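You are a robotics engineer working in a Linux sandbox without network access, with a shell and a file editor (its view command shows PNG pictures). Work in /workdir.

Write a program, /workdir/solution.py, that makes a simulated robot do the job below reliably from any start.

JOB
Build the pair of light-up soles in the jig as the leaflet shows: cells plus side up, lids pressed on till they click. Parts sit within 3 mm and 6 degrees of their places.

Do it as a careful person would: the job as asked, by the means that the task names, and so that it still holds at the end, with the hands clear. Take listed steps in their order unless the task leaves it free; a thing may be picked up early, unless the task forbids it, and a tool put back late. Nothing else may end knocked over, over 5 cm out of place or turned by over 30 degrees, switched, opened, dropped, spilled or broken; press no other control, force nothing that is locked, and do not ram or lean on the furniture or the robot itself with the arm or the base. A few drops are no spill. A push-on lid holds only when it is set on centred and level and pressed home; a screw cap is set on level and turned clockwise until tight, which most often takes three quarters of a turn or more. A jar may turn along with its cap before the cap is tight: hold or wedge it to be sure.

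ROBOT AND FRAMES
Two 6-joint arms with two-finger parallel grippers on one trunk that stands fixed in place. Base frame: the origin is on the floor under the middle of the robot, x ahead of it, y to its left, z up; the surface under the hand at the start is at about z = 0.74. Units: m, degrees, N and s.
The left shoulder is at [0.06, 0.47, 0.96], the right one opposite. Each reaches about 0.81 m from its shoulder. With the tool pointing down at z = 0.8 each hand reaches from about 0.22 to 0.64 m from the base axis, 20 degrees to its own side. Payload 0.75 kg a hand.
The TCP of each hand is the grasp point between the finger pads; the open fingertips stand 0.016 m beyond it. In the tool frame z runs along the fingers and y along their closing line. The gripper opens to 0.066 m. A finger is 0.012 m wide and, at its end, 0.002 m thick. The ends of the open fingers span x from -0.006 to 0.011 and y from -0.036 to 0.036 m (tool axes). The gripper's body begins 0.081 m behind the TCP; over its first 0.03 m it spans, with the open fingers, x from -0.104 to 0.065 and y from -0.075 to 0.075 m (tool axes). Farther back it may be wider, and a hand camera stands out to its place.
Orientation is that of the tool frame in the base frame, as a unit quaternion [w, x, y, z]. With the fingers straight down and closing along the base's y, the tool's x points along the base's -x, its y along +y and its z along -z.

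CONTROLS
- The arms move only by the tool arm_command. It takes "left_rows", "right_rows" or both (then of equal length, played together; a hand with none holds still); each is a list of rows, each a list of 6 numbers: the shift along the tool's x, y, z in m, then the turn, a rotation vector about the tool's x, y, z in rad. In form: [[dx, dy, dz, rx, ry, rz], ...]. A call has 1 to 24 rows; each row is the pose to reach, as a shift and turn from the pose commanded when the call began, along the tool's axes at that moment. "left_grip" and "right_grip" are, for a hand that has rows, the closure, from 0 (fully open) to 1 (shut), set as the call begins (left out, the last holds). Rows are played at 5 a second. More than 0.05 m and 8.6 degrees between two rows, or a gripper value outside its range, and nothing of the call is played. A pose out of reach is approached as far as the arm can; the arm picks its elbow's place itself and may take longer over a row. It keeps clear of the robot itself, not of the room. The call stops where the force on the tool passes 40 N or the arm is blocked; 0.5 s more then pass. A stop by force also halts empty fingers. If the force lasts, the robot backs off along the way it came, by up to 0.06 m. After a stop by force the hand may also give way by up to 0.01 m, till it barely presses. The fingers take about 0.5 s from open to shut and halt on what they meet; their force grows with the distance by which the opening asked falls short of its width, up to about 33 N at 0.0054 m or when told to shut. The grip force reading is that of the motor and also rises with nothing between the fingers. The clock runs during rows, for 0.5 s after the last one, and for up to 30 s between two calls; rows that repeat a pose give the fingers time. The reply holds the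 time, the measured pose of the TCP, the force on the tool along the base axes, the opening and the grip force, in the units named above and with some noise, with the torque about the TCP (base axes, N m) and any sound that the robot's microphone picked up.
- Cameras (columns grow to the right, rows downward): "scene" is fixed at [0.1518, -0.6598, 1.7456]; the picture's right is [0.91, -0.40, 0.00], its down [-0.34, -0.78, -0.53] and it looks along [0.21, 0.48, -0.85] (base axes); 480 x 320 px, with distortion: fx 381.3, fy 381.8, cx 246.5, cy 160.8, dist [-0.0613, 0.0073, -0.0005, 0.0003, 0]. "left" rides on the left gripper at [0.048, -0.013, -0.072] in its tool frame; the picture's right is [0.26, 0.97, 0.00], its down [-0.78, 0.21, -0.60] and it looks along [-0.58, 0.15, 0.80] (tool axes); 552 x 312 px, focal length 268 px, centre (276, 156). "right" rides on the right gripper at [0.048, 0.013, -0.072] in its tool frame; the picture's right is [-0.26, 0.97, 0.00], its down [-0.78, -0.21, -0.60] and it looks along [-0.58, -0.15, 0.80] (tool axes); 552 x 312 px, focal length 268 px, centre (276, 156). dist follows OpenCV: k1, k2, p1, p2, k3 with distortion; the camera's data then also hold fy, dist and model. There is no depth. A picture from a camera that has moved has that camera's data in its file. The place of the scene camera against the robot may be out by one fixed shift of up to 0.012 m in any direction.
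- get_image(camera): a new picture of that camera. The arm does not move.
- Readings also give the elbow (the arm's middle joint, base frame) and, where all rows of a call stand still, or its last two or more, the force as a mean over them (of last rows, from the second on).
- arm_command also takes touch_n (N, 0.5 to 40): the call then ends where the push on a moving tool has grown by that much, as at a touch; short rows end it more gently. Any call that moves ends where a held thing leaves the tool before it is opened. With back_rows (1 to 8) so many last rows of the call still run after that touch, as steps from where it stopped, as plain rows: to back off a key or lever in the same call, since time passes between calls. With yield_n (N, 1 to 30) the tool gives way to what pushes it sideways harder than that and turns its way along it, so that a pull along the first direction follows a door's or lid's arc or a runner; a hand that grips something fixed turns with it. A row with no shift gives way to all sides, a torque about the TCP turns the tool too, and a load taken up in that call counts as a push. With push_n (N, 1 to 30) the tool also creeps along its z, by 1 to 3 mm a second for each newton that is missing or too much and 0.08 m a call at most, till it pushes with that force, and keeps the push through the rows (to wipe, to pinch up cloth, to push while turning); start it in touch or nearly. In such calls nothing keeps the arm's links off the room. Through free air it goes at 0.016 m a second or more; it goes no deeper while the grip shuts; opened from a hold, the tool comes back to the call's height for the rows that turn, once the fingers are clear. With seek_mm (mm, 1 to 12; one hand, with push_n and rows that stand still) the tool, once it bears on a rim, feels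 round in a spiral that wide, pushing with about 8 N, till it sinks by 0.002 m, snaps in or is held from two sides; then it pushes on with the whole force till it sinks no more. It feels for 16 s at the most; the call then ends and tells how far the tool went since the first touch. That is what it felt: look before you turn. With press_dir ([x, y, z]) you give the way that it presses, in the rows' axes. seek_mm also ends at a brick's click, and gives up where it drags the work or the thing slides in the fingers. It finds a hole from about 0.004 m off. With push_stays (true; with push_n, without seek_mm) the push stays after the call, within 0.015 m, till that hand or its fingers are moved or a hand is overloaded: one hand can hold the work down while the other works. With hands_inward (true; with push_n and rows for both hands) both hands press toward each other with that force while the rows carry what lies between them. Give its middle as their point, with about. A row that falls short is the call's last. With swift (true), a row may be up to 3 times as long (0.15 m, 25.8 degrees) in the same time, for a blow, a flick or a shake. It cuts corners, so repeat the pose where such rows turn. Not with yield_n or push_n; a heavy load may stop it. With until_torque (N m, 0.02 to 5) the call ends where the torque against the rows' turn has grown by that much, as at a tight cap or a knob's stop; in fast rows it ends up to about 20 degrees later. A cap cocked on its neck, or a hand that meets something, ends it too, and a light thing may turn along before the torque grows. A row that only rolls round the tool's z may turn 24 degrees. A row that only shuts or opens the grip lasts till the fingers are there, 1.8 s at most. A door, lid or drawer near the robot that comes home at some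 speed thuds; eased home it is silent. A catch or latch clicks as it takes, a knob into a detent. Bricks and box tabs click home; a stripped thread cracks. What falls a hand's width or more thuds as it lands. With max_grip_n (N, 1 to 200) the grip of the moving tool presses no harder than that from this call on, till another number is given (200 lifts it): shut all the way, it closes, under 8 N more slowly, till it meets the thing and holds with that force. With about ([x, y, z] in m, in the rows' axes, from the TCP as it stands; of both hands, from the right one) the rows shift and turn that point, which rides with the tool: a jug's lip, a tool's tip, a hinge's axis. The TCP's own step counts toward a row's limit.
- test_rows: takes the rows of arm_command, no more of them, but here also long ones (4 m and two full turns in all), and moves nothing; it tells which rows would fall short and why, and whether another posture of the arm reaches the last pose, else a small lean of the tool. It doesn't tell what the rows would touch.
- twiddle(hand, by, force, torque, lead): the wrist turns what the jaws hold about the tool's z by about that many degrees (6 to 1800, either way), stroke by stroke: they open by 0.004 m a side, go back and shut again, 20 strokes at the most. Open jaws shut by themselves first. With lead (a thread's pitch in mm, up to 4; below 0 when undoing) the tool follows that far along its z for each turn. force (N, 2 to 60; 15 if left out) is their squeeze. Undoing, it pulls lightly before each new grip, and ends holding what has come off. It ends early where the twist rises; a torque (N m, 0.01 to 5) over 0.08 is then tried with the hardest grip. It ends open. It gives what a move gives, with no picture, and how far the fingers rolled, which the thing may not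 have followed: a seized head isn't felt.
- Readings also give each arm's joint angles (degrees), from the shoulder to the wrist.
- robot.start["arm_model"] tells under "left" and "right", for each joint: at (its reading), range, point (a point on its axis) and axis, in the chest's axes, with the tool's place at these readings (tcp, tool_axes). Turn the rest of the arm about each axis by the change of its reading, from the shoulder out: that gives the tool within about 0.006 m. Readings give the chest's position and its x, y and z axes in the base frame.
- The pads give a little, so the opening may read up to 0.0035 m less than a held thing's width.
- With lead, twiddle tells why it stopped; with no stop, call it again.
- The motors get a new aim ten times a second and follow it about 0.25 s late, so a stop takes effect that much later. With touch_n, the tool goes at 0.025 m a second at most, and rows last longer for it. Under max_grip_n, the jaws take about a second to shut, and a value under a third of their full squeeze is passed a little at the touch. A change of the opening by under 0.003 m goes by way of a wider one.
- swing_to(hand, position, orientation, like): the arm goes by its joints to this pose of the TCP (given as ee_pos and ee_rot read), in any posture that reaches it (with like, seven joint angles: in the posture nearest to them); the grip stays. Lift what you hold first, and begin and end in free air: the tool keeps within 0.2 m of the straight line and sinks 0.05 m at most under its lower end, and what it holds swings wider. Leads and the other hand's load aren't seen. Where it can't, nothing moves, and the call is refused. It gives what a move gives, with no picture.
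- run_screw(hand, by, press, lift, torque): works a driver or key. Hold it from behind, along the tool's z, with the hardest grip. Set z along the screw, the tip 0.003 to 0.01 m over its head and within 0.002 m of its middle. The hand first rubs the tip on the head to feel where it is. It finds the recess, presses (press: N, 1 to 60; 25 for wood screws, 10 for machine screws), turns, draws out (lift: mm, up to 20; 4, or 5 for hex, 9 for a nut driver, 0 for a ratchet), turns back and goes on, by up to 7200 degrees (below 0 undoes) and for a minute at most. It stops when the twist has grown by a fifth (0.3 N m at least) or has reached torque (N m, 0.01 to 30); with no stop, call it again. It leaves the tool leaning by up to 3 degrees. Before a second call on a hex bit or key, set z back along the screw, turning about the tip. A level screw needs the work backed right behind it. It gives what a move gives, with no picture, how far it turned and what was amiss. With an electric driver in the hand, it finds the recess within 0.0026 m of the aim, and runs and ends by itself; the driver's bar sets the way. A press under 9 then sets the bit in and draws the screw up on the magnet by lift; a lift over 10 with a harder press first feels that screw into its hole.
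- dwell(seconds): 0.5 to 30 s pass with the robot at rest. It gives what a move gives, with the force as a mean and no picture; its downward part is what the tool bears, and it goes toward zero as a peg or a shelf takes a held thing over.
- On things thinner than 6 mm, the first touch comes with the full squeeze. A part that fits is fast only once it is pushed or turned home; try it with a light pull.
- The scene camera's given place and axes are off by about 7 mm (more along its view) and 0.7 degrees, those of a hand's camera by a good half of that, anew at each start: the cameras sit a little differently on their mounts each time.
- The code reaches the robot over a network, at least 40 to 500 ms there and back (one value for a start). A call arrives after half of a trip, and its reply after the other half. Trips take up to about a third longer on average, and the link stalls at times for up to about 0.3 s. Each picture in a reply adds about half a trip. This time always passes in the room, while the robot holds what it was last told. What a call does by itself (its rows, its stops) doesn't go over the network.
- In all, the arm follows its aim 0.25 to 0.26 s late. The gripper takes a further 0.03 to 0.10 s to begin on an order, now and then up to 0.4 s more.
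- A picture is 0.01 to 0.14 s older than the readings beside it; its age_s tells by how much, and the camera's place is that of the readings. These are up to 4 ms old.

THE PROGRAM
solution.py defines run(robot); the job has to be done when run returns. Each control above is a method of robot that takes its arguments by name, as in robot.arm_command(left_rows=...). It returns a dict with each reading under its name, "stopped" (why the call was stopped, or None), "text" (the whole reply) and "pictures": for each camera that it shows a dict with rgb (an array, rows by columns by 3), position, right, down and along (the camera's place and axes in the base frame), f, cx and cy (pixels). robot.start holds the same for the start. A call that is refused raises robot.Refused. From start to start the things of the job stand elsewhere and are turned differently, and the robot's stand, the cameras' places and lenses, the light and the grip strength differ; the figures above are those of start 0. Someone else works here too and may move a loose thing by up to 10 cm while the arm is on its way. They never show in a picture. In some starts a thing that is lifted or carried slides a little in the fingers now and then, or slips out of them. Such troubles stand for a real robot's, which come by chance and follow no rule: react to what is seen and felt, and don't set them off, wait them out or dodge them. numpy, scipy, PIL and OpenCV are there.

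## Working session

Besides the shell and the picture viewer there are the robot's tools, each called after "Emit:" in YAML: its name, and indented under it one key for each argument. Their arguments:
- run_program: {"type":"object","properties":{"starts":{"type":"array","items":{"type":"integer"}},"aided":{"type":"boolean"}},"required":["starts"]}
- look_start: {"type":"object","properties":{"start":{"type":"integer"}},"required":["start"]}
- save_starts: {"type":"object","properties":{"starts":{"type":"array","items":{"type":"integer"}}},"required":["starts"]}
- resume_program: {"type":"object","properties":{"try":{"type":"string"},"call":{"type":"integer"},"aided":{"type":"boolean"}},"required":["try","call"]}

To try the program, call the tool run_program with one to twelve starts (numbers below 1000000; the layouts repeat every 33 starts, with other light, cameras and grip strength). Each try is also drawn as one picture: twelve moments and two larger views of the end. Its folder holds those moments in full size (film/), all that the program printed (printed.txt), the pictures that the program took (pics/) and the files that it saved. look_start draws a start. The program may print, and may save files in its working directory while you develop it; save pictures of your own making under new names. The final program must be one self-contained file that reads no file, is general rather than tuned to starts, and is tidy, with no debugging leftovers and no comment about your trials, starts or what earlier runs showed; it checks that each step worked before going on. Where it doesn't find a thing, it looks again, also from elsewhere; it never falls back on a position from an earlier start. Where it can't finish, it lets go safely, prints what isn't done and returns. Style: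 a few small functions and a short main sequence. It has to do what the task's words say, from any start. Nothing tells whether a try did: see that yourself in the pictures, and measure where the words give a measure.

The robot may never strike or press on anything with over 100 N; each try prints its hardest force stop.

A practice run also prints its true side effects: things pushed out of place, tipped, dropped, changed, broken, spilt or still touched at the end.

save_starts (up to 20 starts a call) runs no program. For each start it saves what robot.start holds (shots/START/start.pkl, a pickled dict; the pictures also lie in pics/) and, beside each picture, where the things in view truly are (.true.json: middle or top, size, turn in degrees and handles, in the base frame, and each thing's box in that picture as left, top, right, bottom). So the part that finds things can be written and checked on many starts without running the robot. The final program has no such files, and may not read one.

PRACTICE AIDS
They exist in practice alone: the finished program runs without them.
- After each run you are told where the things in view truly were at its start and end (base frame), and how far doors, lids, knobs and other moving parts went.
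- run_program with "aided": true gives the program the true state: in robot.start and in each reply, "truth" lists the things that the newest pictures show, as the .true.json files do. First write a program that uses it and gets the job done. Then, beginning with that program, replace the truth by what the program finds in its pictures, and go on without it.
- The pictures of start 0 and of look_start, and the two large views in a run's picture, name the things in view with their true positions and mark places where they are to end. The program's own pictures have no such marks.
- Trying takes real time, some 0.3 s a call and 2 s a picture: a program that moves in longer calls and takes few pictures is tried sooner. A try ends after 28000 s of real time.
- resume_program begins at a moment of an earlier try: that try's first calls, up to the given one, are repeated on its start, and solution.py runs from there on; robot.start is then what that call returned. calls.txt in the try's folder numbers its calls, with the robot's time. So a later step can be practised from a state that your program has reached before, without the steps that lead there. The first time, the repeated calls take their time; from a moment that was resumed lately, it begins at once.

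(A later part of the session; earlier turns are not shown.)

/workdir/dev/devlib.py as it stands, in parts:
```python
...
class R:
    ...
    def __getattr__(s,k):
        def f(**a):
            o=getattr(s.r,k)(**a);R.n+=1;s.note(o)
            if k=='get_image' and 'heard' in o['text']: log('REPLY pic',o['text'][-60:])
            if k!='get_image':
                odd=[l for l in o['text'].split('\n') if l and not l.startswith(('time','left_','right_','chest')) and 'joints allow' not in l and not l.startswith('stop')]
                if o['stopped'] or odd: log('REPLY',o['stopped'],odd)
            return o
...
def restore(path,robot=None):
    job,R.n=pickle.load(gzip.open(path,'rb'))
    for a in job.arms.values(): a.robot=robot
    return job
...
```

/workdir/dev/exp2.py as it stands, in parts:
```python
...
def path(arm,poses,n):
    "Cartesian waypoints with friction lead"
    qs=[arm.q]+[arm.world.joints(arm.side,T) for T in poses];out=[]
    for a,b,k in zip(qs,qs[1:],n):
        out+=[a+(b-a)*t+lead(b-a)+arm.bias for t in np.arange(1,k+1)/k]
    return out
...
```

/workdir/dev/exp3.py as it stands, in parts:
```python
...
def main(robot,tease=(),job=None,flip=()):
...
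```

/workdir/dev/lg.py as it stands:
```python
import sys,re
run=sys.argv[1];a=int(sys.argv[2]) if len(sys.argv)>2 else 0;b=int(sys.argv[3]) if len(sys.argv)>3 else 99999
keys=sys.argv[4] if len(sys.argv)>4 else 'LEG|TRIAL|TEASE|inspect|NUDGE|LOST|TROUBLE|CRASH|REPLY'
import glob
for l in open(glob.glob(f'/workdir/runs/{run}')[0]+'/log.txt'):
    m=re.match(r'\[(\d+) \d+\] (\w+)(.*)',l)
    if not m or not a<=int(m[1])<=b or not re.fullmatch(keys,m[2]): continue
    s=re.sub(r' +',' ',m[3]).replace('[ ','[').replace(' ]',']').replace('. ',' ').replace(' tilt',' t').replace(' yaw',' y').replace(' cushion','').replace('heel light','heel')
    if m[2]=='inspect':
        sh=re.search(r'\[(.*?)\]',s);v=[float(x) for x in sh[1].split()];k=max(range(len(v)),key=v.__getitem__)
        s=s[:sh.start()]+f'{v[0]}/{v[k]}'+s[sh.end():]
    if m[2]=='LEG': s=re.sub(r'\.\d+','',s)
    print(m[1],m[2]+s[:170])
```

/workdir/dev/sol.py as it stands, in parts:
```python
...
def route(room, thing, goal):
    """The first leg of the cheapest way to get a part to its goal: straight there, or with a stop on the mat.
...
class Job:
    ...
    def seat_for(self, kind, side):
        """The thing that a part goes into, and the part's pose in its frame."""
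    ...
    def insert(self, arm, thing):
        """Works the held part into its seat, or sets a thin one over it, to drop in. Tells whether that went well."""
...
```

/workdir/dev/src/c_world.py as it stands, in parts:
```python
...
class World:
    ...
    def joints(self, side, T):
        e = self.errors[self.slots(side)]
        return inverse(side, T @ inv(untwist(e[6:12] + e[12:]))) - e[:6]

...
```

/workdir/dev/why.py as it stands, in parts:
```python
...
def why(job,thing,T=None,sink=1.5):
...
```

```bash
cd /workdir; python3 dev/lg.py fake3 768 783 'pic|miss|width|glide|travel|follow|LOST'; python3 dev/lg.py fake3 892 903 'pic|miss|width|follow|LOST'; python3 - <<'E'
import sys;sys.path.insert(0,'/workdir/dev')
from why import *
for pk in('019_start8/cell-1','018_start8/cell-1'):
    job=restore(f'runs/{pk}.pkl.gz');t=min(job.world.all('lid'),key=lambda t:norm(t.T[:2,3]-(665,75)));t.tried=[];t.askew=False;why(job,t)
    seat,local=job.seat_for('lid',1);t0=time.time();leg=route(job.room,t,seat.T@local);print(route.why,leg.side,leg.last,np.degrees(job.world.joints(leg.side,t.T@leg.grasp.T)),time.time()-t0)
E
```

```text
768 pic 768 jig:0.98/80/1 midsole:0.96/68/0 heel:0.95/82/0 midsole:0.98/46/0 heel:0.96/103/0
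772 travel right [320 -470 930.] err [0.7 0 -0.8 0 0.3 -0.]
774 travel left [641.8 537.4 824.] err [0.1 -0.1 0.9 0 -0.1 -0.]
776 pic 776 lid:0.83/52/1
777 glide [645.2 539.2 789.2] err [0.1 -0.5 0.8 -0 -0.1 -0.1]
778 pic 778 lid:0.93/52/0
779 glide [645.2 539.2 761.2] err [0.7 -0.6 1 -0.1 -0.2 -0.1]
779 miss [0.5 0.9 -0.9] 0.99
781 width 24.69 25.29 <650 542 z0-9 y82 t0>
781 pic 781 lid:0.38/42/0 lid:0.42/42/0
782 LOST lid <650 542 z0-9 y82 t0>
892 pic 892 jig:0.00/27/0
896 pic 896 lid:0.89/52/0
898 pic 898 lid:0.90/52/0
899 miss [0.3 0.8 -0.7] 0.68
901 width 24.68 25.29 <393 64 z0-9 y15 t0>
901 pic 901 jig:0.00/12/0 lid:0.44/42/0 lid:0.47/42/0
902 LOST lid <393 64 z0-9 y15 t0>
1 w25.3 lean-42 cost4.8  m0 0.9 m1 6.0 low -6.1 body 6.9 [-30.4  68.5  41.5 -14.8  28.5  19.3]
1 w25.3 lean-42 cost4.8  m0 -0.6 m1 4.5 low -6.1 body 6.9 [-28.8  70.   38.5 -24.2  32.4  33.4]
1 w25.3 lean-48 cost6.0  m0 0.4 m1 5.8 low -6.1 body 2.5 [-26.5  69.   43.6 -45.   29.1  58.9]
-1 w25.3 lean6 cost0.0  m0 -14.8 m1 -14.8 low -5.1 body 6.6 [  42.3   78.3   12.2   -1.7   84.8 -158.3]
-1 w25.3 lean6 cost0.0  m0 -14.8 m1 -14.8 low -5.1 body 9.3 [  42.5   78.3   12.2   -2.4   85.2 -151.2]
-1 w25.3 lean6 cost0.0  m0 -14.8 m1 -14.8 low -5.1 body 9.3 [  42.8   78.3   12.2   -3.5   86.1 -136.9]
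(np.float64(4.636634254034477), np.float64(7.971230692983147), np.float64(0.03531539571842244)) 1 False [-30.4  68.5  41.5 -14.8  28.5  19.3] 0.6123266220092773
1 w25.3 lean-42 cost4.8  m0 1.0 m1 6.1 low -6.1 body 6.8 [-30.5  68.4  41.9 -14.1  28.1  18.3]
1 w25.3 lean-42 cost4.8  m0 -0.3 m1 4.8 low -6.1 body 6.8 [-28.9  69.7  39.1 -23.7  31.8  32.7]
1 w25.3 lean-48 cost6.0  m0 0.7 m1 6.1 low -6.1 body 2.4 [-26.7  68.7  44.3 -45.   28.3  58.6]
-1 w25.3 lean6 cost0.0  m0 -14.7 m1 -14.7 low -5.1 body 9.3 [  42.5   78.3   12.3   -2.3   85.  -151.4]
-1 w25.3 lean6 cost0.0  m0 -14.7 m1 -14.7 low -5.1 body 11.2 [  42.8   78.3   12.3   -3.4   86.  -137.2]
-1 w25.3 lean6 cost0.0  m0 -14.7 m1 -14.7 low -5.1 body 12.8 [  42.3   78.3   12.3   -1.7   84.7 -158.6]
(np.float64(4.523602516982662), np.float64(7.746856778254426), np.float64(0.03569183743048003)) 1 False [-30.5  68.4  41.9 -14.1  28.1  18.3] 0.4992673397064209
```

```bash
cd /workdir; cat > solution.py <<'E'
import sys; sys.path.insert(0,'/workdir/dev')
from exp3 import *
def run(robot): main(robot,flip=(11,))
E
rm -rf runs/fake*; df -h /workdir | tail -1; du -sh runs
```

```text
/dev/vda        252G  4.1G   78G   6% /
2.5G	runs
```

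Emit:
run_program:
  starts: [8,3,9,1,4,11,12,15,16,17,18,19]
  aided: true

```text
start 8: the program ran to its end; ended at 1099 s after 710 calls; force stops 0; side effects: none; picture: runs/022_start8/film.png
truly, at the start (base frame, m): left outsole middle [0.468, 0.252, 0.747], turned -89.0 degrees; left midsole middle [0.335, -0.351, 0.749], turned 20.0 degrees; left toe cushion middle [0.297, 0.048, 0.744], turned -117.0 degrees; shank middle [0.67, 0.404, 0.744], turned 3.0 degrees; heel light middle [0.68, 0.181, 0.748], turned -17.0 degrees; coin cell middle [0.622, 0.373, 0.758], turned -89.0 degrees; right outsole middle [0.602, -0.147, 0.747], turned -86.0 degrees; right midsole middle [0.482, 0.423, 0.749], turned -174.0 degrees; right ball cushion middle [0.36, -0.123, 0.744], turned 2.0 degrees; right toe cushion middle [0.699, 0.463, 0.744], turned 15.0 degrees; shank middle [0.29, -0.108, 0.744], turned 54.0 degrees; heel light middle [0.46, -0.198, 0.748], turned 112.0 degrees; coin cell middle [0.673, -0.26, 0.758], turned -83.0 degrees; cell lid middle [0.665, 0.075, 0.745], turned 11.0 degrees; cell lid middle [0.452, -0.111, 0.745], turned 136.0 degrees; cell rest middle [0.622, 0.373, 0.748], turned -89.0 degrees
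truly, at the end (base frame, m): left outsole middle [0.485, 0.077, 0.755], turned -90.0 degrees; left midsole middle [0.485, 0.077, 0.761], turned -91.0 degrees; left ball cushion middle [0.516, 0.077, 0.768], turned -90.0 degrees; left toe cushion middle [0.553, 0.076, 0.768], turned -90.0 degrees; shank middle [0.472, 0.077, 0.769], turned -91.0 degrees; heel light middle [0.427, 0.078, 0.76], turned -91.0 degrees; right outsole middle [0.485, -0.028, 0.755], turned -90.0 degrees; right midsole middle [0.485, -0.028, 0.761], turned -90.0 degrees; right ball cushion middle [0.515, -0.028, 0.768], turned -90.0 degrees; right toe cushion middle [0.553, -0.027, 0.768], turned -90.0 degrees; shank middle [0.29, -0.108, 0.744], turned 54.0 degrees; heel light middle [0.426, -0.027, 0.76], turned -90.0 degrees; coin cell middle [0.427, -0.027, 0.763], turned -84.0 degrees; cell lid middle [0.427, 0.078, 0.77], turned -134.0 degrees; cell lid middle [0.426, -0.027, 0.77], turned 136.0 degrees; cell rest middle [0.622, 0.373, 0.748], turned -89.0 degrees
TROUBLE shank -1 the shank is out of reach

start 3: the program ran to its end; ended at 1271 s after 847 calls; force stops 0; side effects: none; picture: runs/022_start3/film.png
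truly, at the start (base frame, m): left outsole middle [0.41, 0.457, 0.747], turned -10.0 degrees; left midsole middle [0.491, -0.137, 0.749], turned 84.0 degrees; left ball cushion middle [0.719, 0.276, 0.744], turned -178.0 degrees; left toe cushion middle [0.554, -0.26, 0.744], turned 161.0 degrees; shank middle [0.473, 0.616, 0.744], turned -106.0 degrees; heel light middle [0.733, 0.402, 0.748], turned -19.0 degrees; coin cell middle [0.546, 0.525, 0.758], turned -96.0 degrees; right outsole middle [0.584, 0.006, 0.747], turned 93.0 degrees; right midsole middle [0.581, 0.406, 0.749], turned -82.0 degrees; right ball cushion middle [0.401, -0.013, 0.744], turned 178.0 degrees; right toe cushion middle [0.352, 0.236, 0.744], turned -52.0 degrees; shank middle [0.573, -0.324, 0.744], turned -151.0 degrees; heel light middle [0.356, -0.124, 0.748], turned -89.0 degrees; coin cell middle [0.689, -0.173, 0.758], turned -55.0 degrees; cell lid middle [0.65, 0.543, 0.745], turned 83.0 degrees; cell lid middle [0.486, -0.28, 0.745], turned 145.0 degrees
truly, at the end (base frame, m): left outsole middle [0.535, 0.227, 0.755], turned -90.0 degrees; left midsole middle [0.535, 0.227, 0.761], turned -90.0 degrees; left ball cushion middle [0.566, 0.227, 0.768], turned -90.0 degrees; left toe cushion middle [0.604, 0.227, 0.768], turned -92.0 degrees; shank middle [0.522, 0.227, 0.769], turned 90.0 degrees; heel light middle [0.476, 0.227, 0.76], turned -89.0 degrees; right outsole middle [0.535, 0.122, 0.755], turned -90.0 degrees; right midsole middle [0.534, 0.122, 0.761], turned -90.0 degrees; right toe cushion middle [0.602, 0.123, 0.768], turned -90.0 degrees; shank middle [0.521, 0.123, 0.769], turned 90.0 degrees; heel light middle [0.475, 0.122, 0.76], turned -90.0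 degrees; cell lid middle [0.476, 0.227, 0.77], turned 110.0 degrees; cell lid middle [0.475, 0.122, 0.77], turned -124.0 degrees; cell rest middle [0.544, 0.524, 0.748], turned -96.0 degrees; football boot of junior size middle [0.535, -0.79, 0.774], turned 98.0 degrees

start 9: the program ran to its end; ended at 1190 s after 767 calls; force stops 0; side effects: none; picture: runs/022_start9/film.png
truly, at the start (base frame, m): left outsole middle [0.349, 0.237, 0.747], turned -70.0 degrees; left midsole middle [0.508, -0.3, 0.749], turned -79.0 degrees; left ball cushion middle [0.319, -0.165, 0.744], turned -24.0 degrees; left toe cushion middle [0.263, -0.074, 0.744], turned 44.0 degrees; shank middle [0.5, 0.349, 0.744], turned 141.0 degrees; heel light middle [0.359, 0.496, 0.748], turned -155.0 degrees; coin cell middle [0.511, 0.436, 0.758], turned -97.0 degrees; right outsole middle [0.529, -0.152, 0.747], turned -100.0 degrees; right midsole middle [0.708, 0.301, 0.749], turned 93.0 degrees; right ball cushion middle [0.266, 0.02, 0.744], turned 2.0 degrees; right toe cushion middle [0.543, 0.277, 0.744], turned 166.0 degrees; shank middle [0.596, -0.394, 0.744], turned -163.0 degrees; heel light middle [0.361, -0.275, 0.748], turned -108.0 degrees; coin cell middle [0.652, -0.326, 0.758], turned -81.0 degrees; cell lid middle [0.427, 0.522, 0.745], turned -13.0 degrees; cell lid middle [0.238, -0.229, 0.745], turned -53.0 degrees
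truly, at the end (base frame, m): left outsole middle [0.436, 0.078, 0.755], turned -90.0 degrees; left midsole middle [0.436, 0.078, 0.761], turned -90.0 degrees; left ball cushion middle [0.467, 0.077, 0.768], turned -91.0 degrees; left toe cushion middle [0.505, 0.077, 0.768], turned -90.0 degrees; shank middle [0.424, 0.077, 0.769], turned 90.0 degrees; heel light middle [0.377, 0.078, 0.76], turned 89.0 degrees; right outsole middle [0.436, -0.028, 0.755], turned -90.0 degrees; right midsole middle [0.437, -0.028, 0.761], turned -90.0 degrees; right ball cushion middle [0.467, -0.028, 0.768], turned -90.0 degrees; right toe cushion middle [0.505, -0.028, 0.768], turned -91.0 degrees; shank middle [0.423, -0.028, 0.769], turned 89.0 degrees; heel light middle [0.378, -0.028, 0.76], turned 91.0 degrees; coin cell middle [0.378, -0.028, 0.763], turned -52.0 degrees; cell lid middle [0.377, 0.078, 0.77], turned -43.0 degrees; cell lid middle [0.378, -0.028, 0.77], turned 47.0 degrees; cell rest middle [0.652, -0.326, 0.748], turned -81.0 degrees

start 1: the program ran to its end; ended at 1299 s after 804 calls; force stops 0; side effects: none; picture: runs/022_start1/film.png
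truly, at the start (base frame, m): left outsole middle [0.41, 0.323, 0.747], turned -90.0 degrees; left midsole middle [0.463, -0.187, 0.749], turned -90.0 degrees; left ball cushion middle [0.511, 0.461, 0.744], turned -90.0 degrees; left toe cushion middle [0.257, -0.081, 0.744], turned -85.0 degrees; shank middle [0.372, 0.441, 0.744], turned 162.0 degrees; heel light middle [0.341, 0.502, 0.748], turned 100.0 degrees; coin cell middle [0.668, 0.472, 0.758], turned -70.0 degrees; right outsole middle [0.425, -0.049, 0.747], turned -93.0 degrees; right midsole middle [0.629, 0.57, 0.749], turned 77.0 degrees; right ball cushion middle [0.365, -0.311, 0.744], turned -150.0 degrees; right toe cushion middle [0.256, 0.055, 0.744], turned 157.0 degrees; shank middle [0.53, -0.297, 0.744], turned -68.0 degrees; heel light middle [0.266, -0.141, 0.748], turned 79.0 degrees; coin cell middle [0.61, -0.288, 0.758], turned -85.0 degrees; cell lid middle [0.267, 0.484, 0.745], turned -72.0 degrees; cell lid middle [0.615, -0.209, 0.745], turned -169.0 degrees
truly, at the end (base frame, m): left outsole middle [0.436, 0.177, 0.755], turned -90.0 degrees; left midsole middle [0.436, 0.177, 0.761], turned -90.0 degrees; left ball cushion middle [0.467, 0.177, 0.768], turned -89.0 degrees; left toe cushion middle [0.504, 0.177, 0.768], turned -90.0 degrees; shank middle [0.423, 0.177, 0.769], turned -90.0 degrees; heel light middle [0.378, 0.176, 0.76], turned 90.0 degrees; right outsole middle [0.435, 0.072, 0.755], turned -90.0 degrees; right midsole middle [0.435, 0.073, 0.761], turned -90.0 degrees; right ball cushion middle [0.465, 0.072, 0.768], turned -89.0 degrees; right toe cushion middle [0.503, 0.073, 0.768], turned -90.0 degrees; shank middle [0.422, 0.073, 0.769],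 turned 90.0 degrees; heel light middle [0.376, 0.073, 0.76], turned -90.0 degrees; coin cell middle [0.588, -0.272, 0.744], turned -165.0 degrees; cell lid middle [0.378, 0.176, 0.77], turned -22.0 degrees; cell lid middle [0.615, -0.209, 0.745], turned -169.0 degrees; cell rest middle [0.61, -0.288, 0.748], turned -85.0 degrees
TROUBLE cell -1 no cell is to be found
TROUBLE lid -1 the cell must go in first

start 4: the program ran to its end; ended at 1582 s after 889 calls; force stops 0; side effects: none; picture: runs/022_start4/film.png
truly, at the start (base frame, m): left outsole middle [0.563, 0.115, 0.747], turned -93.0 degrees; left midsole middle [0.406, -0.519, 0.749], turned -82.0 degrees; left ball cushion middle [0.306, 0.206, 0.744], turned -83.0 degrees; left toe cushion middle [0.597, -0.305, 0.744], turned -118.0 degrees; shank middle [0.28, -0.015, 0.744], turned -26.0 degrees; heel light middle [0.372, 0.277, 0.748], turned -178.0 degrees; coin cell middle [0.646, 0.316, 0.758], turned -93.0 degrees; right outsole middle [0.45, -0.359, 0.747], turned -77.0 degrees; right midsole middle [0.51, 0.261, 0.749], turned -63.0 degrees; right ball cushion middle [0.614, -0.115, 0.744], turned 9.0 degrees; right toe cushion middle [0.389, 0.093, 0.744], turned -169.0 degrees; shank middle [0.622, -0.49, 0.744], turned -15.0 degrees; heel light middle [0.289, -0.285, 0.748], turned -81.0 degrees; cell lid middle [0.317, 0.363, 0.745], turned -105.0 degrees; cell lid middle [0.661, -0.416, 0.745], turned 80.0 degrees; cell rest middle [0.563, -0.47, 0.748], turned -65.0 degrees
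truly, at the end (base frame, m): left outsole middle [0.435, -0.023, 0.755], turned -91.0 degrees; left midsole middle [0.435, -0.022, 0.761], turned -91.0 degrees; left ball cushion middle [0.466, -0.022, 0.768], turned -90.0 degrees; left toe cushion middle [0.503, -0.023, 0.768], turned -91.0 degrees; shank middle [0.423, -0.022, 0.769], turned -91.0 degrees; heel light middle [0.377, -0.022, 0.76], turned -91.0 degrees; right outsole middle [0.436, -0.128, 0.755], turned -90.0 degrees; right midsole middle [0.436, -0.128, 0.761], turned -90.0 degrees; right ball cushion middle [0.466, -0.127, 0.768], turned -89.0 degrees; right toe cushion middle [0.504, -0.126, 0.768], turned -90.0 degrees; shank middle [0.423, -0.127, 0.769], turned 90.0 degrees; heel light middle [0.377, -0.128, 0.76], turned 90.0 degrees; coin cell middle [0.377, -0.128, 0.763], turned -25.0 degrees; cell lid middle [0.377, -0.022, 0.77], turned 45.0 degrees; cell lid middle [0.377, -0.128, 0.77], turned 160.0 degrees; cell rest middle [0.563, -0.47, 0.748], turned -65.0 degrees

start 11: the program ran to its end; ended at 2501 s after 1402 calls; force stops 7, the hardest at 53 N; side effects: none; picture: runs/022_start11/film.png
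truly, at the start (base frame, m): left outsole middle [0.487, 0.209, 0.747], turned -93.0 degrees; left midsole middle [0.32, -0.313, 0.749], turned -83.0 degrees; left ball cushion middle [0.316, 0.257, 0.744], turned 51.0 degrees; left toe cushion middle [0.311, -0.141, 0.744], turned -130.0 degrees; shank middle [0.241, 0.078, 0.744], turned 121.0 degrees; heel light middle [0.251, 0.341, 0.748], turned -122.0 degrees; right outsole middle [0.462, -0.162, 0.747], turned -92.0 degrees; right midsole middle [0.47, 0.322, 0.749], turned -95.0 degrees; right ball cushion middle [0.247, -0.03, 0.744], turned -11.0 degrees; right toe cushion middle [0.4, 0.427, 0.744], turned 135.0 degrees; shank middle [0.465, -0.449, 0.744], turned 152.0 degrees; heel light middle [0.63, -0.391, 0.748], turned -10.0 degrees; coin cell middle [0.506, -0.331, 0.758], turned -63.0 degrees; cell lid middle [0.607, -0.145, 0.745], turned 93.0 degrees; cell rest middle [0.506, -0.331, 0.748], turned -63.0 degrees; sole leaflet middle [0.75, -0.037, 0.873], turned -92.0 degrees
truly, at the end (base frame, m): left outsole middle [0.435, 0.077, 0.755], turned -90.0 degrees; left midsole middle [0.435, 0.077, 0.761], turned -90.0 degrees; left ball cushion middle [0.465, 0.077, 0.768], turned -89.0 degrees; left toe cushion middle [0.502, 0.077, 0.768], turned -90.0 degrees; shank middle [0.421, 0.076, 0.769], turned -90.0 degrees; heel light middle [0.376, 0.076, 0.76], turned 90.0 degrees; coin cell middle [0.375, -0.028, 0.763], turned 90.0 degrees; right outsole middle [0.435, -0.028, 0.755], turned -90.0 degrees; right midsole middle [0.435, -0.028, 0.761], turned -89.0 degrees; right ball cushion middle [0.465, -0.027, 0.768], turned -90.0 degrees; right toe cushion middle [0.503, -0.027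, 0.768], turned -89.0 degrees; shank middle [0.422, -0.028, 0.769], turned 90.0 degrees; heel light middle [0.375, -0.028, 0.76], turned -90.0 degrees; cell lid middle [0.376, 0.076, 0.77], turned -98.0 degrees; cell lid middle [0.375, -0.028, 0.77], turned 103.0 degrees; cell rest middle [0.506, -0.331, 0.748], turned -63.0 degrees
TROUBLE cell 1 the cell shows no plus

start 12: the program ran to its end; ended at 1233 s after 737 calls; force stops 0; side effects: none; picture: runs/022_start12/film.png
truly, at the start (base frame, m): left outsole middle [0.532, 0.261, 0.747], turned 92.0 degrees; left midsole middle [0.459, -0.201, 0.749], turned -92.0 degrees; left ball cushion middle [0.676, 0.271, 0.744], turned -127.0 degrees; left toe cushion middle [0.291, -0.278, 0.744], turned 59.0 degrees; shank middle [0.289, 0.178, 0.744], turned -10.0 degrees; heel light middle [0.534, 0.566, 0.748], turned -163.0 degrees; coin cell middle [0.712, 0.398, 0.758], turned -110.0 degrees; right outsole middle [0.506, -0.098, 0.747], turned -91.0 degrees; right midsole middle [0.577, 0.408, 0.749], turned -91.0 degrees; right ball cushion middle [0.293, -0.127, 0.744], turned -129.0 degrees; right toe cushion middle [0.433, 0.414, 0.744], turned 31.0 degrees; shank middle [0.3, -0.022, 0.744], turned -79.0 degrees; heel light middle [0.494, -0.378, 0.748], turned -141.0 degrees; coin cell middle [0.575, -0.306, 0.758], turned -118.0 degrees; cell lid middle [0.399, 0.338, 0.745], turned 153.0 degrees; cell lid middle [0.671, -0.212, 0.745], turned -32.0 degrees
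truly, at the end (base frame, m): left outsole middle [0.486, 0.127, 0.755], turned -90.0 degrees; left midsole middle [0.486, 0.127, 0.761], turned -89.0 degrees; left ball cushion middle [0.517, 0.127, 0.768], turned -90.0 degrees; left toe cushion middle [0.555, 0.127, 0.768], turned -91.0 degrees; shank middle [0.474, 0.126, 0.769], turned 91.0 degrees; heel light middle [0.428, 0.125, 0.76], turned -88.0 degrees; right outsole middle [0.485, 0.023, 0.755], turned -90.0 degrees; right midsole middle [0.485, 0.023, 0.761], turned -91.0 degrees; cell lid middle [0.428, 0.125, 0.77], turned -67.0 degrees; cell lid middle [0.427, 0.024, 0.77], turned -42.0 degrees; cell rest middle [0.574, -0.306, 0.748], turned -117.0 degrees; cell rest middle [0.712, 0.398, 0.748], turned -110.0 degrees

start 15: the program ran to its end; ended at 1227 s after 678 calls; force stops 0; side effects: none; picture: runs/022_start15/film.png
truly, at the start (base frame, m): left outsole middle [0.491, 0.109, 0.747], turned -88.0 degrees; left midsole middle [0.596, -0.445, 0.749], turned -152.0 degrees; left ball cushion middle [0.287, 0.075, 0.744], turned 41.0 degrees; left toe cushion middle [0.602, -0.117, 0.744], turned 90.0 degrees; shank middle [0.27, -0.174, 0.744], turned 66.0 degrees; heel light middle [0.681, 0.257, 0.748], turned 48.0 degrees; right outsole middle [0.46, -0.264, 0.747], turned -86.0 degrees; right midsole middle [0.461, 0.219, 0.749], turned -98.0 degrees; right ball cushion middle [0.27, -0.23, 0.744], turned 17.0 degrees; right toe cushion middle [0.261, 0.169, 0.744], turned 134.0 degrees; shank middle [0.346, -0.53, 0.744], turned -164.0 degrees; heel light middle [0.245, -0.308, 0.748], turned -1.0 degrees; coin cell middle [0.4, -0.395, 0.758],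 turned -82.0 degrees; cell lid middle [0.268, 0.26, 0.745], turned -54.0 degrees; cell lid middle [0.423, -0.509, 0.745], turned 115.0 degrees; cell rest middle [0.4, -0.395, 0.748], turned -82.0 degrees
truly, at the end (base frame, m): left outsole middle [0.436, -0.023, 0.755], turned -90.0 degrees; left midsole middle [0.436, -0.023, 0.761], turned -89.0 degrees; left ball cushion middle [0.467, -0.023, 0.768], turned -89.0 degrees; left toe cushion middle [0.505, -0.022, 0.768], turned -89.0 degrees; shank middle [0.423, -0.024, 0.769], turned -89.0 degrees; heel light middle [0.378, -0.025, 0.76], turned 91.0 degrees; right outsole middle [0.436, -0.128, 0.755], turned -90.0 degrees; right midsole middle [0.436, -0.127, 0.761], turned -91.0 degrees; right toe cushion middle [0.505, -0.127, 0.768], turned -90.0 degrees; cell lid middle [0.378, -0.025, 0.77], turned 88.0 degrees; cell rest middle [0.4, -0.395, 0.748], turned -82.0 degrees; cell rest middle [0.441, 0.357, 0.748], turned -81.0 degrees; tagged toddler shoe middle [0.465, 0.845, 0.766], turned -95.0 degrees

start 16: the program ran to its end; ended at 1570 s after 807 calls; force stops 0; side effects: none; picture: runs/022_start16/film.png
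truly, at the start (base frame, m): left outsole middle [0.502, 0.213, 0.747], turned -96.0 degrees; left midsole middle [0.536, -0.362, 0.749], turned -93.0 degrees; left ball cushion middle [0.338, 0.459, 0.744], turned 129.0 degrees; left toe cushion middle [0.301, -0.314, 0.744], turned 98.0 degrees; shank middle [0.38, 0.375, 0.744], turned -12.0 degrees; heel light middle [0.662, 0.12, 0.748], turned 37.0 degrees; coin cell middle [0.526, 0.381, 0.758], turned -101.0 degrees; right outsole middle [0.507, -0.221, 0.747], turned -93.0 degrees; right midsole middle [0.32, 0.215, 0.749], turned -19.0 degrees; right ball cushion middle [0.371, -0.399, 0.744], turned -6.0 degrees; right toe cushion middle [0.295, 0.007, 0.744], turned 2.0 degrees; shank middle [0.554, -0.525, 0.744], turned 42.0 degrees; heel light middle [0.698, -0.298, 0.748], turned -92.0 degrees; coin cell middle [0.466, -0.472, 0.758], turned -55.0 degrees; cell lid middle [0.43, 0.421, 0.745], turned 165.0 degrees; cell lid middle [0.406, -0.326, 0.745], turned 124.0 degrees
truly, at the end (base frame, m): left outsole middle [0.485, 0.027, 0.755], turned -90.0 degrees; left midsole middle [0.485, 0.026, 0.761], turned -90.0 degrees; left ball cushion middle [0.516, 0.027, 0.768], turned -88.0 degrees; left toe cushion middle [0.554, 0.027, 0.768], turned -90.0 degrees; shank middle [0.472, 0.026, 0.769], turned -90.0 degrees; heel light middle [0.427, 0.026, 0.76], turned 90.0 degrees; right outsole middle [0.484, -0.077, 0.755], turned -90.0 degrees; right midsole middle [0.485, -0.077, 0.761], turned -90.0 degrees; right ball cushion middle [0.514, -0.077, 0.768], turned -90.0 degrees; right toe cushion middle [0.552, -0.077, 0.768], turned -90.0 degrees; shank middle [0.472, -0.076, 0.769],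 turned 89.0 degrees; heel light middle [0.426, -0.077, 0.76], turned -90.0 degrees; coin cell middle [0.426, -0.076, 0.763], turned -151.0 degrees; cell lid middle [0.427, 0.026, 0.77], turned -50.0 degrees; cell lid middle [0.426, -0.077, 0.77], turned 13.0 degrees; cell rest middle [0.466, -0.472, 0.748], turned -55.0 degrees

start 17: the program ran to its end; ended at 1438 s after 864 calls; force stops 0; side effects: none; picture: runs/022_start17/film.png
truly, at the start (base frame, m): left outsole middle [0.458, 0.218, 0.747], turned -90.0 degrees; left midsole middle [0.676, -0.222, 0.749], turned 92.0 degrees; left ball cushion middle [0.261, 0.183, 0.744], turned 82.0 degrees; left toe cushion middle [0.439, -0.293, 0.744], turned 100.0 degrees; shank middle [0.536, 0.488, 0.744], turned 109.0 degrees; heel light middle [0.335, 0.429, 0.748], turned 3.0 degrees; coin cell middle [0.434, 0.47, 0.758], turned -53.0 degrees; right outsole middle [0.43, -0.157, 0.747], turned -98.0 degrees; right midsole middle [0.429, 0.327, 0.749], turned -97.0 degrees; right ball cushion middle [0.246, -0.275, 0.744], turned 161.0 degrees; right toe cushion middle [0.257, 0.441, 0.744], turned -68.0 degrees; shank middle [0.243, 0.089, 0.744], turned -62.0 degrees; heel light middle [0.357, -0.473, 0.748], turned -9.0 degrees; coin cell middle [0.456, -0.379, 0.758], turned -57.0 degrees; cell lid middle [0.6, 0.481, 0.745], turned 114.0 degrees; cell lid middle [0.689, -0.397, 0.745], turned 35.0 degrees
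truly, at the end (base frame, m): left outsole middle [0.435, 0.078, 0.755], turned -90.0 degrees; left midsole middle [0.435, 0.078, 0.761], turned -90.0 degrees; left ball cushion middle [0.466, 0.078, 0.768], turned -89.0 degrees; left toe cushion middle [0.503, 0.078, 0.768], turned -90.0 degrees; shank middle [0.423, 0.077, 0.769], turned -90.0 degrees; heel light middle [0.376, 0.077, 0.76], turned 91.0 degrees; right outsole middle [0.435, -0.027, 0.755], turned -90.0 degrees; right midsole middle [0.435, -0.028, 0.761], turned -90.0 degrees; right ball cushion middle [0.466, -0.028, 0.768], turned -89.0 degrees; right toe cushion middle [0.503, -0.027, 0.768], turned -89.0 degrees; shank middle [0.423, -0.027, 0.769], turned -90.0 degrees; heel light middle [0.376, -0.027, 0.76], turned -90.0 degrees; cell lid middle [0.376, 0.077, 0.77], turned 52.0 degrees; cell lid middle [0.376, -0.027, 0.77], turned 75.0 degrees; cell rest middle [0.434, 0.47, 0.748], turned -53.0 degrees; cell rest middle [0.456, -0.379, 0.748], turned -57.0 degrees

start 18: the program ran to its end; ended at 1389 s after 809 calls; force stops 0; side effects: none; picture: runs/022_start18/film.png
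truly, at the start (base frame, m): left outsole middle [0.462, 0.205, 0.747], turned -94.0 degrees; left midsole middle [0.541, -0.28, 0.749], turned -84.0 degrees; left ball cushion middle [0.261, 0.261, 0.744], turned -31.0 degrees; left toe cushion middle [0.245, 0.03, 0.744], turned -26.0 degrees; shank middle [0.28, 0.109, 0.744], turned 19.0 degrees; heel light middle [0.529, 0.427, 0.748], turned 141.0 degrees; coin cell middle [0.618, 0.288, 0.758], turned -108.0 degrees; right outsole middle [0.465, -0.161, 0.747], turned -96.0 degrees; right midsole middle [0.451, 0.339, 0.749], turned -91.0 degrees; right ball cushion middle [0.615, -0.054, 0.744], turned -156.0 degrees; right toe cushion middle [0.305, 0.187, 0.744], turned -151.0 degrees; shank middle [0.283, -0.201, 0.744], turned 103.0 degrees; heel light middle [0.355, -0.284, 0.748], turned 168.0 degrees; coin cell middle [0.452, -0.392, 0.758], turned -122.0 degrees; cell lid middle [0.377, 0.454, 0.745], turned -76.0 degrees; cell lid middle [0.275, -0.313, 0.745], turned 96.0 degrees
truly, at the end (base frame, m): left outsole middle [0.436, 0.077, 0.755], turned -90.0 degrees; left midsole middle [0.437, 0.077, 0.761], turned -90.0 degrees; left ball cushion middle [0.467, 0.077, 0.768], turned -90.0 degrees; left toe cushion middle [0.505, 0.077, 0.768], turned -89.0 degrees; shank middle [0.423, 0.076, 0.769], turned 91.0 degrees; heel light middle [0.378, 0.076, 0.76], turned 90.0 degrees; right outsole middle [0.435, -0.027, 0.755], turned -90.0 degrees; cell lid middle [0.378, 0.076, 0.77], turned 31.0 degrees; cell rest middle [0.452, -0.392, 0.748], turned -122.0 degrees; cell rest middle [0.618, 0.288, 0.748], turned -108.0 degrees

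start 19: the program ran to its end; ended at 1514 s after 826 calls; force stops 1, the hardest at 40 N; side effects: none; picture: runs/022_start19/film.png
truly, at the start (base frame, m): left outsole middle [0.666, 0.132, 0.747], turned 1.0 degrees; left midsole middle [0.536, -0.278, 0.749], turned -95.0 degrees; left ball cushion middle [0.323, 0.133, 0.744], turned 51.0 degrees; left toe cushion middle [0.735, -0.265, 0.744], turned 8.0 degrees; shank middle [0.55, 0.189, 0.744], turned -164.0 degrees; heel light middle [0.311, 0.274, 0.748], turned -1.0 degrees; coin cell middle [0.62, 0.361, 0.758], turned -120.0 degrees; right outsole middle [0.484, -0.163, 0.747], turned -96.0 degrees; right midsole middle [0.429, 0.47, 0.749], turned 156.0 degrees; right ball cushion middle [0.301, -0.026, 0.744], turned -171.0 degrees; right toe cushion middle [0.345, 0.201, 0.744], turned 172.0 degrees; shank middle [0.393, -0.313, 0.744], turned 15.0 degrees; heel light middle [0.408, -0.41, 0.748], turned -102.0 degrees; coin cell middle [0.63, -0.397, 0.758], turned -86.0 degrees; cell lid middle [0.614, 0.435, 0.745], turned 78.0 degrees; cell lid middle [0.523, -0.402, 0.745], turned 50.0 degrees
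truly, at the end (base frame, m): left outsole middle [0.486, 0.077, 0.755], turned -90.0 degrees; left midsole middle [0.487, 0.076, 0.761], turned -89.0 degrees; left ball cushion middle [0.518, 0.077, 0.768], turned -90.0 degrees; left toe cushion middle [0.555, 0.077, 0.768], turned -91.0 degrees; shank middle [0.473, 0.076, 0.769], turned 91.0 degrees; heel light middle [0.428, 0.075, 0.76], turned -89.0 degrees; right outsole middle [0.484, -0.028, 0.755], turned -90.0 degrees; right midsole middle [0.484, -0.028, 0.761], turned -90.0 degrees; right ball cushion middle [0.515, -0.028, 0.768], turned -90.0 degrees; right toe cushion middle [0.553, -0.028, 0.768], turned -90.0 degrees; shank middle [0.472, -0.027, 0.769], turned 90.0 degrees; heel light middle [0.426, -0.027, 0.76], turned 89.0 degrees; coin cell middle [0.426, -0.028, 0.763], turned -36.0 degrees; cell lid middle [0.428, 0.075, 0.77], turned 38.0 degrees; cell rest middle [0.629, -0.397, 0.748], turned -86.0 degrees; cell rest middle [0.62, 0.361, 0.748], turned -120.0 degrees
```

```bash
cd /workdir; cat > dev/sm.py <<'E'
import sys,glob,re
for d in sorted(glob.glob(f'/workdir/runs/{sys.argv[1]}_start*'),key=lambda d:int(d.split('start')[-1])):
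    out=[];cur=[];snaps=0
    for l in open(d+'/log.txt'):
        m=re.match(r'\[(\d+) \d+\] (\w+)(.*)',l)
        if not m: continue
        k=m[2]
        if k=='SURVEY': sv=m[3].strip()+'@'+m[1]
        if k=='REPLY' and 'snap' in l: snaps+=1
        elif k=='REPLY': cur.append('slip' if 'left the tool' in l else 'short' if 'short' in l else 'STOP' if 'force' in l or 'block' in l else 'heard' if 'heard' in l else 'R?')
        elif k in('LOST','BARRED','RESYNC','NUDGE','TROUBLE','CRASH','TURN'): cur.append(k[0]+k[1:3].lower())
        elif k=='TRIAL' and ' no ' in l: cur.append('no')
        elif k=='SAVED':
            if cur: out.append(f'{m[3].strip()}@{m[1]}:'+','.join(f'{c}{cur.count(c)}' if cur.count(c)>1 else c for c in dict.fromkeys(cur)))
            cur=[]
    print(d.split('_')[-1],sv,'snaps',snaps,' '.join(out))
E
python3 dev/sm.py 022; python3 dev/sm.py 019
```

```text
start1 122222322@53 snaps 1 outsole1@80:R? outsole-1@116:R? midsole1@177:R?2 midsole-1@213:R? ballcushion1@244:R? ballcushion-1@316:R?2,no2,Res2 toecushion1@348:R? toecushion-1@387:R?,no shank1@417:R? shank-1@484:R?2,no2 heellight1@512:R? heellight-1@542:R? cell1@587:R? cell-1@781:R?2,short2,Res3,no4,Los2,Tur,Tro lid1@800:R? lid-1@802:Tro
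start3 122222222@63 snaps 2 outsole1@93:R? outsole-1@174:R?3,Los midsole1@251:R?2 midsole-1@281:R? ballcushion1@339:R?2 ballcushion-1@376:R? toecushion1@433:R?2 toecushion-1@468:R? shank1@503:R? shank-1@581:R?3,Los heellight1@613:R? heellight-1@657:R? cell1@706:R? cell-1@749:R?,no lid1@798:R? lid-1@843:R?2
start4 122222222@56 snaps 2 outsole1@123:R?,Nud2 outsole-1@150:R? midsole1@184:R? midsole-1@236:R?2 ballcushion1@289:R?2 ballcushion-1@500:R?3,Los2 toecushion1@527:R? toecushion-1@630:R?3,no4 shank1@658:R? shank-1@698:R?,no heellight1@725:R? heellight-1@754:R? cell1@791:R? cell-1@827:R? lid1@865:R? lid-1@887:R?
start8 122222322@55 snaps 2 outsole1@86:R? outsole-1@119:R? midsole1@174:R?2 midsole-1@205:R? ballcushion1@234:R? ballcushion-1@265:R? toecushion1@320:R?2,Los toecushion-1@372:R?2 shank1@424:R?,no2,Res2 shank-1@427:Tro heellight1@489:R?2 heellight-1@521:R? cell1@573:R?,no2 cell-1@615:R? lid1@685:R?2 lid-1@707:R?
start9 122222222@57 snaps 2 outsole1@92:R? outsole-1@127:R? midsole1@182:R?2 midsole-1@241:R?2 ballcushion1@297:R?2 ballcushion-1@325:R? toecushion1@375:R?,Res2 toecushion-1@410:R? shank1@469:R?,no3 shank-1@502:R? heellight1@536:R? heellight-1@567:R? cell1@608:R? cell-1@651:R?,no lid1@741:R?2,Los,no2 lid-1@765:R?
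start11 132222222@55 snaps 2 outsole1@90:R? outsole-1@121:R? midsole1@175:R?2 midsole-1@205:R? ballcushion1@235:R? ballcushion-1@263:R? toecushion1@308:R?2 toecushion-1@346:R?,no shank1@384:R?,no shank-1@426:R?,no2 heellight1@459:R? heellight-1@491:R? cell1@955:Tur6,R?7,Los7,slip2,Res,Tro cell-1@1355:Tur5,R?9,slip,Los8,STOP7,no3 lid1@1375:R?,Res2 lid-1@1398:R?
start12 122222222@52 snaps 2 outsole1@85:R? outsole-1@115:R? midsole1@170:R?2 midsole-1@199:R? ballcushion1@236:R? ballcushion-1@289:R?2 toecushion1@351:R?2,no2 toecushion-1@395:R?,Nud shank1@430:R?,no shank-1@456:R? heellight1@486:R?,Res2 heellight-1@515:R? cell1@616:R?2,Los,no cell-1@663:R?,no lid1@687:R? lid-1@733:R?
start15 122222222@59 snaps 2 outsole1@92:R? outsole-1@125:R? midsole1@152:R? midsole-1@215:R?2,no ballcushion1@244:R? ballcushion-1@275:R? toecushion1@350:R?2,no2,Nud toecushion-1@409:R?2 shank1@436:R? shank-1@462:R? heellight1@502:R? heellight-1@541:R? cell1@593:R?,no2 cell-1@627:R? lid1@649:R? lid-1@674:R?
start16 122222222@53 snaps 2 outsole1@81:R? outsole-1@110:R? midsole1@136:R? midsole-1@185:R?2 ballcushion1@270:R?2,no4 ballcushion-1@314:R?,Res,Nud toecushion1@427:R?3,no4,Res toecushion-1@455:R? shank1@484:R? shank-1@515:R? heellight1@556:R?,Res2 heellight-1@610:R?,no3 cell1@686:R?2,Los,Res,no cell-1@743:R?,no3 lid1@782:R? lid-1@804:R?
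start17 122222222@65 snaps 2 outsole1@107:R? outsole-1@138:R? midsole1@199:R?2 midsole-1@237:R? ballcushion1@350:R?2,no6 ballcushion-1@428:short2,Bar2,Los2,R?2 toecushion1@495:R?2,no toecushion-1@557:R?2,no shank1@590:R? shank-1@618:R? heellight1@650:R? heellight-1@678:R? cell1@727:R?,no cell-1@769:R?,no lid1@824:R? lid-1@862:R?
start18 122222222@56 snaps 2 outsole1@95:R? outsole-1@125:R? midsole1@183:R?2 midsole-1@215:R? ballcushion1@314:R?2,no4 ballcushion-1@386:R?3,Los2 toecushion1@476:short2,Bar2,Los2,R?2 toecushion-1@518:R?,no shank1@554:R?,no shank-1@581:R? heellight1@624:R? heellight-1@653:R? cell1@706:R?,no2 cell-1@740:R? lid1@785:R? lid-1@805:R?
start19 122222222@59 snaps 2 outsole1@121:R?2 outsole-1@152:R? midsole1@211:R?2 midsole-1@258:R?,no ballcushion1@366:R?2,no5 ballcushion-1@397:R? toecushion1@453:R?2 toecushion-1@504:R?2 shank1@548:R?,no shank-1@576:R? heellight1@615:R? heellight-1@645:R? cell1@692:R?,no,STOP cell-1@729:R? lid1@786:R?,no lid-1@824:R?
start0 122222222@42 snaps 0 ballcushion-1@234:Los toecushion1@272:no cell1@612:Tur,Los,no,Nud4,Tro cell-1@614:Tro lid1@616:Tro lid-1@618:Tro
start2 122222322@42 snaps 1 toecushion-1@360:Los shank1@400:no cell1@573:Tur,Los,Tro cell-1@947:Tur14,Los14,Tro lid-1@990:Tro
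start3 112222222@89 snaps 1 outsole-1@354:Los14,Tro midsole-1@416:Tro ballcushion1@502:Los ballcushion-1@504:Tro toecushion-1@562:Tro shank-1@599:Tro heellight-1@633:Tro cell1@683:no cell-1@686:Tro lid-1@738:Tro
start5 122222222@45 snaps 2 outsole1@180:Los2,no4 shank1@520:Los,no2 shank-1@585:no cell1@691:no cell-1@747:no3,short
start6 122222222@43 snaps 2 ballcushion1@247:no shank1@413:no shank-1@482:Los cell1@595:Tro cell-1@650:no
start7 122222222@43 snaps 2 outsole1@98:Los toecushion-1@370:no shank1@407:no shank-1@517:no5 cell1@640:no2 cell-1@690:no
start8 122222222@43 snaps 1 midsole1@174:no2 shank-1@413:no3 cell1@545:no lid1@581:Tro
start9 122222322@48 snaps 1 outsole1@108:Los midsole1@212:Los toecushion-1@431:no shank1@478:no cell1@616:Tro cell-1@666:no lid-1@1283:Los12,no8,Tro
start10 122222222@47 snaps 2 ballcushion1@303:Los,no2 toecushion-1@449:no cell1@625:no cell-1@666:no
start13 122222222@42 snaps 2 toecushion1@347:no,Nud shank1@432:no shank-1@468:no cell1@584:no2 cell-1@625:no lid1@706:Nud2
start14 122222222@49 snaps 2 ballcushion-1@382:Los toecushion-1@469:no shank1@512:no shank-1@546:no cell1@663:no2
start22 122222222@44 snaps 2 outsole1@105:Los midsole1@217:slip,Los ballcushion-1@363:Los2 toecushion-1@513:no2,Nud3 shank-1@626:no2 cell1@762:no2 cell-1@823:slip
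```

```bash
cd /workdir; sed -i "s/if k=='REPLY' and 'snap' in l: snaps+=1/if k=='REPLY' and 'every row' in l: pass\n        elif k=='REPLY' and 'snap' in l: snaps+=1/" dev/sm.py; sed -i "s/and 'joints allow' not in l/and 'joints allow' not in l and 'every row is' not in l/" dev/devlib.py; sed -i "s/    if not m or not a<=/    if not m or 'every row' in l or not a<=/" dev/lg.py; python3 dev/lg.py 022_start8 372 430 'LEG|LOST|TRIAL|width|miss|REPLY|RESYNC|glide|TROUBLE'; echo; python3 dev/lg.py 022_start1 587 720 'LEG|LOST|TRIAL|width|miss|REPLY|RESYNC|glide|TROUBLE|PLUS|TURN|inspect|follow'
```

```text
372 LEG shank 1 1 True 39 -12 [471 79 764] cost 1
377 glide [673.6 406.3 788.1] err [1.1 -4 2.7 -0.7 -0.1 -0.5]
379 glide [673.6 406.3 760.1] err [-0.9 -3.1 -0.3 -0.6 0.1 -0.]
379 miss [1.1 -3.2 0.1] -0.27
382 width 38.60 39.80 <671 402 z0-9 y3 t0>
389 glide [471.2 75.6 809.7] err [0 2.2 2.3 0.3 0.3 0.2]
392 glide [471.2 75.6 786.] err [-1.3 -3.9 4 -0.7 -0.1 -0.2]
394 TRIAL shank no proud 6.9 depth 5.9 lift 4.6 [2.7 -0.6 6.7 0.2 -1.1 -0.4] <471 74 z30-40 y-90 t2> unlevelled
399 RESYNC [-4 -0.7 -6.2]
399 glide [471.2 77.4 810.5] err [-4 -0.7 -6.2 -0.1 0.3 -0.2]
402 glide [471.4 78.7 786.6] err [4 -1.1 7 -0.2 -0.2 -0.4]
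404 TRIAL shank no proud 10.4 depth 5.9 lift 4.5 [-1.6 5 10.3 0.3 -0.3 -0.4] <476 79 z33-44 y-90 t4> unlevelled
409 RESYNC [4.2 -0.7 7.9]
409 glide [471.2 77.4 810.4] err [4.2 -0.7 7.9 -0.5 -0.4 0.1]
411 glide [469.5 78 786.5] err [0.6 0.1 2.9 -0.7 -0.3 0.2]
413 TRIAL shank OK proud 6.3 depth 5.9 lift 4.8 [-1.6 -0.5 6.2 0.1 0.4 0.3] <471 79 z29-39 y-89 t4> unlevelled
424 TROUBLE shank -1 the shank is out of reach
427 LEG heel 1 1 False 36 42 [420 185 740.] cost 3

587 PLUS 1.1105423 <377 175 z21-24 y-35 t0>
592 PLUS 1.3252416 <610 -288 z16-19 y-85 t0>
592 LEG cell -1 -1 True 19 12 [377 70 761] cost 1
600 glide [602.7 -291.5 798.6] err [-1.5 1.8 -0.5 0.2 0.3 0.1]
602 glide [602.7 -291.5 770.6] err [-0.9 -0.6 -1.5 0.1 0.1 0.]
602 miss [-1 0.8 1.3] -1.46
605 glide [603.3 -291.1 771.5] err [-0.4 0.1 -1.7 0.3 0 0.1]
605 miss [-0.2 -0.5 0.8] -0.82
607 width 18.50 19.78 <610 -288 z16-20 y-85 t1>
609 follow 1 [88.6 76.3 66.6] [-0.1 0.2 0 -0 0.1 0.]
611 follow 5 [72.4 75.7 67.8] [-0.8 -0.1 1 -1.2 7.4 -0.1]
612 REPLY None ['right hand out of reach, approached as far as the arm can: row 7 (row 7: joint 2 at its end (1 is at the shoulder); short by 0.006 m and 2.0 degrees)']
612 RESYNC [0.9 0.7 26.1]
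612 glide [376.2 68.7 809.1] err [0.9 0.7 26.1 1.7 -1.4 -0.4]
613 follow 1 [87.1 75.6 70.5] [-0 -0 0 -0.1 0.4 -0.]
614 glide [376.4 68.9 785.1] err [3.3 4.5 27.8 3.2 -1.8 0.3]
615 follow 1 [77.8 74.5 69.7] [-0 0 0 -0.1 0.5 -0.]
615 TRIAL cell no proud 38.2 depth 7.5 lift 9.6 [6.5 -0.5 37.6 0.1 -3.5 0.2] <380 79 z57-63 y-25 t4> unlevelled
618 follow 1 [85.2 74.6 72.4] [-0 -0 -0 -0 0 -0.]
619 glide [376.4 68.9 808.2] err [3.3 -2.5 3.7 1 -1.1 -0.4]
620 follow 1 [88.2 77.8 72.8] [0 -0 0.1 -0.1 0.6 -0.]
621 glide [374.6 66.9 784.3] err [3.9 1.7 17 2 -1.2 -0.1]
622 follow 1 [85.1 77.9 59.6] [0 -0.1 0 -0 0.2 -0.]
622 TRIAL cell no proud 26.1 depth 7.5 lift 9.6 [1.6 -1.3 25.8 0.2 -1.8 0.1] <379 74 z45-51 y-26 t6> unlevelled
626 follow 1 [78.8 75.3 67.2] [-0 -0 -0 -0.1 0.1 -0.]
627 glide [376.5 68.9 808.2] err [1.2 -4.2 -0.1 0.6 -0.6 -0.]
628 follow 1 [87 76.9 72.5] [0.1 -0 0.1 -0.1 0.5 -0.]
629 glide [373.6 66.5 784.3] err [4.7 2.2 27 2 -1.4 0.]
630 follow 1 [78.3 69.6 67.4] [0 0 0.1 -0.1 0.4 0.]
630 TRIAL cell no proud 36.3 depth 7.5 lift 9.6 [2 -1.6 35.9 -0.1 -2.2 0.1] <379 74 z56-61 y-26 t6> unlevelled
633 follow 1 [75.2 67.8 63.1] [-0 -0 -0 -0.1 0.1 -0.]
634 RESYNC [-1.1 -7.4 -10.8]
634 glide [376.5 68.9 808.3] err [-1.1 -7.4 -10.8 -0.5 0.1 -0.1]
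635 follow 1 [90.3 78.2 72.9] [0.1 -0 0.1 -0.1 0.4 -0.]
636 REPLY None ['right hand out of reach, approached as far as the arm can: row 1 (row 1: joint 2 at its end (1 is at the shoulder); short by 0.019 m and 2.0 degrees)']
636 glide [372.4 66.1 784.4] err [3.7 -4 15.5 -0 -0.4 -0.1]
637 follow 1 [88 77 73.1] [0.1 -0 0.1 -0.1 0.5 -0.]
637 TRIAL cell no proud 23.8 depth 7.5 lift 9.6 [-5.6 -2.6 23.8 -0.4 -0.1 0.] <376 67 z43-50 y-26 t8> unlevelled
640 follow 1 [78.1 72.1 67.3] [0.4 0.1 0.3 -0 -0.2 0.]
641 glide [604.1 -292.3 792.4] err [-2.7 2.4 -3.1 0.9 0.9 -0.5]
642 follow 5 [61 74.7 70.6] [0.6 0.5 -0 -1.8 0.9 0.1]
643 glide [604.2 -292.3 769.1] err [-2.7 5.6 1.8 0.6 0.8 -0.]
647 LOST cell <588 -272 z-1-10 y-165 t164>
667 inspect cell 8.1/8.1 [1.2 0.2 1.1 -6.8 -12.6 0.] proud None <588 -272 z-1-10 y-165 t164>
670 PLUS 0.0011315346 <588 -272 z-1-10 y-165 t164>
674 PLUS 0.013505936 <588 -272 z-1-10 y-165 t164>
678 PLUS 0.0012402534 <588 -272 z-1-10 y-165 t164>
678 TURN -1 -42.00 [260 -415 748.4]
684 RESYNC [2 5.1 4.4]
684 glide [579.9 -273.7 784.9] err [2 5.1 4.4 0.4 -0.7 0.4]
686 glide [579.9 -273.6 756.8] err [1.4 2.1 1.3 0.8 -1 0.1]
686 miss [-1.5 2.8 -0.5] 1.43
688 LOST cell <588 -272 z-1-10 y-165 t164>
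```

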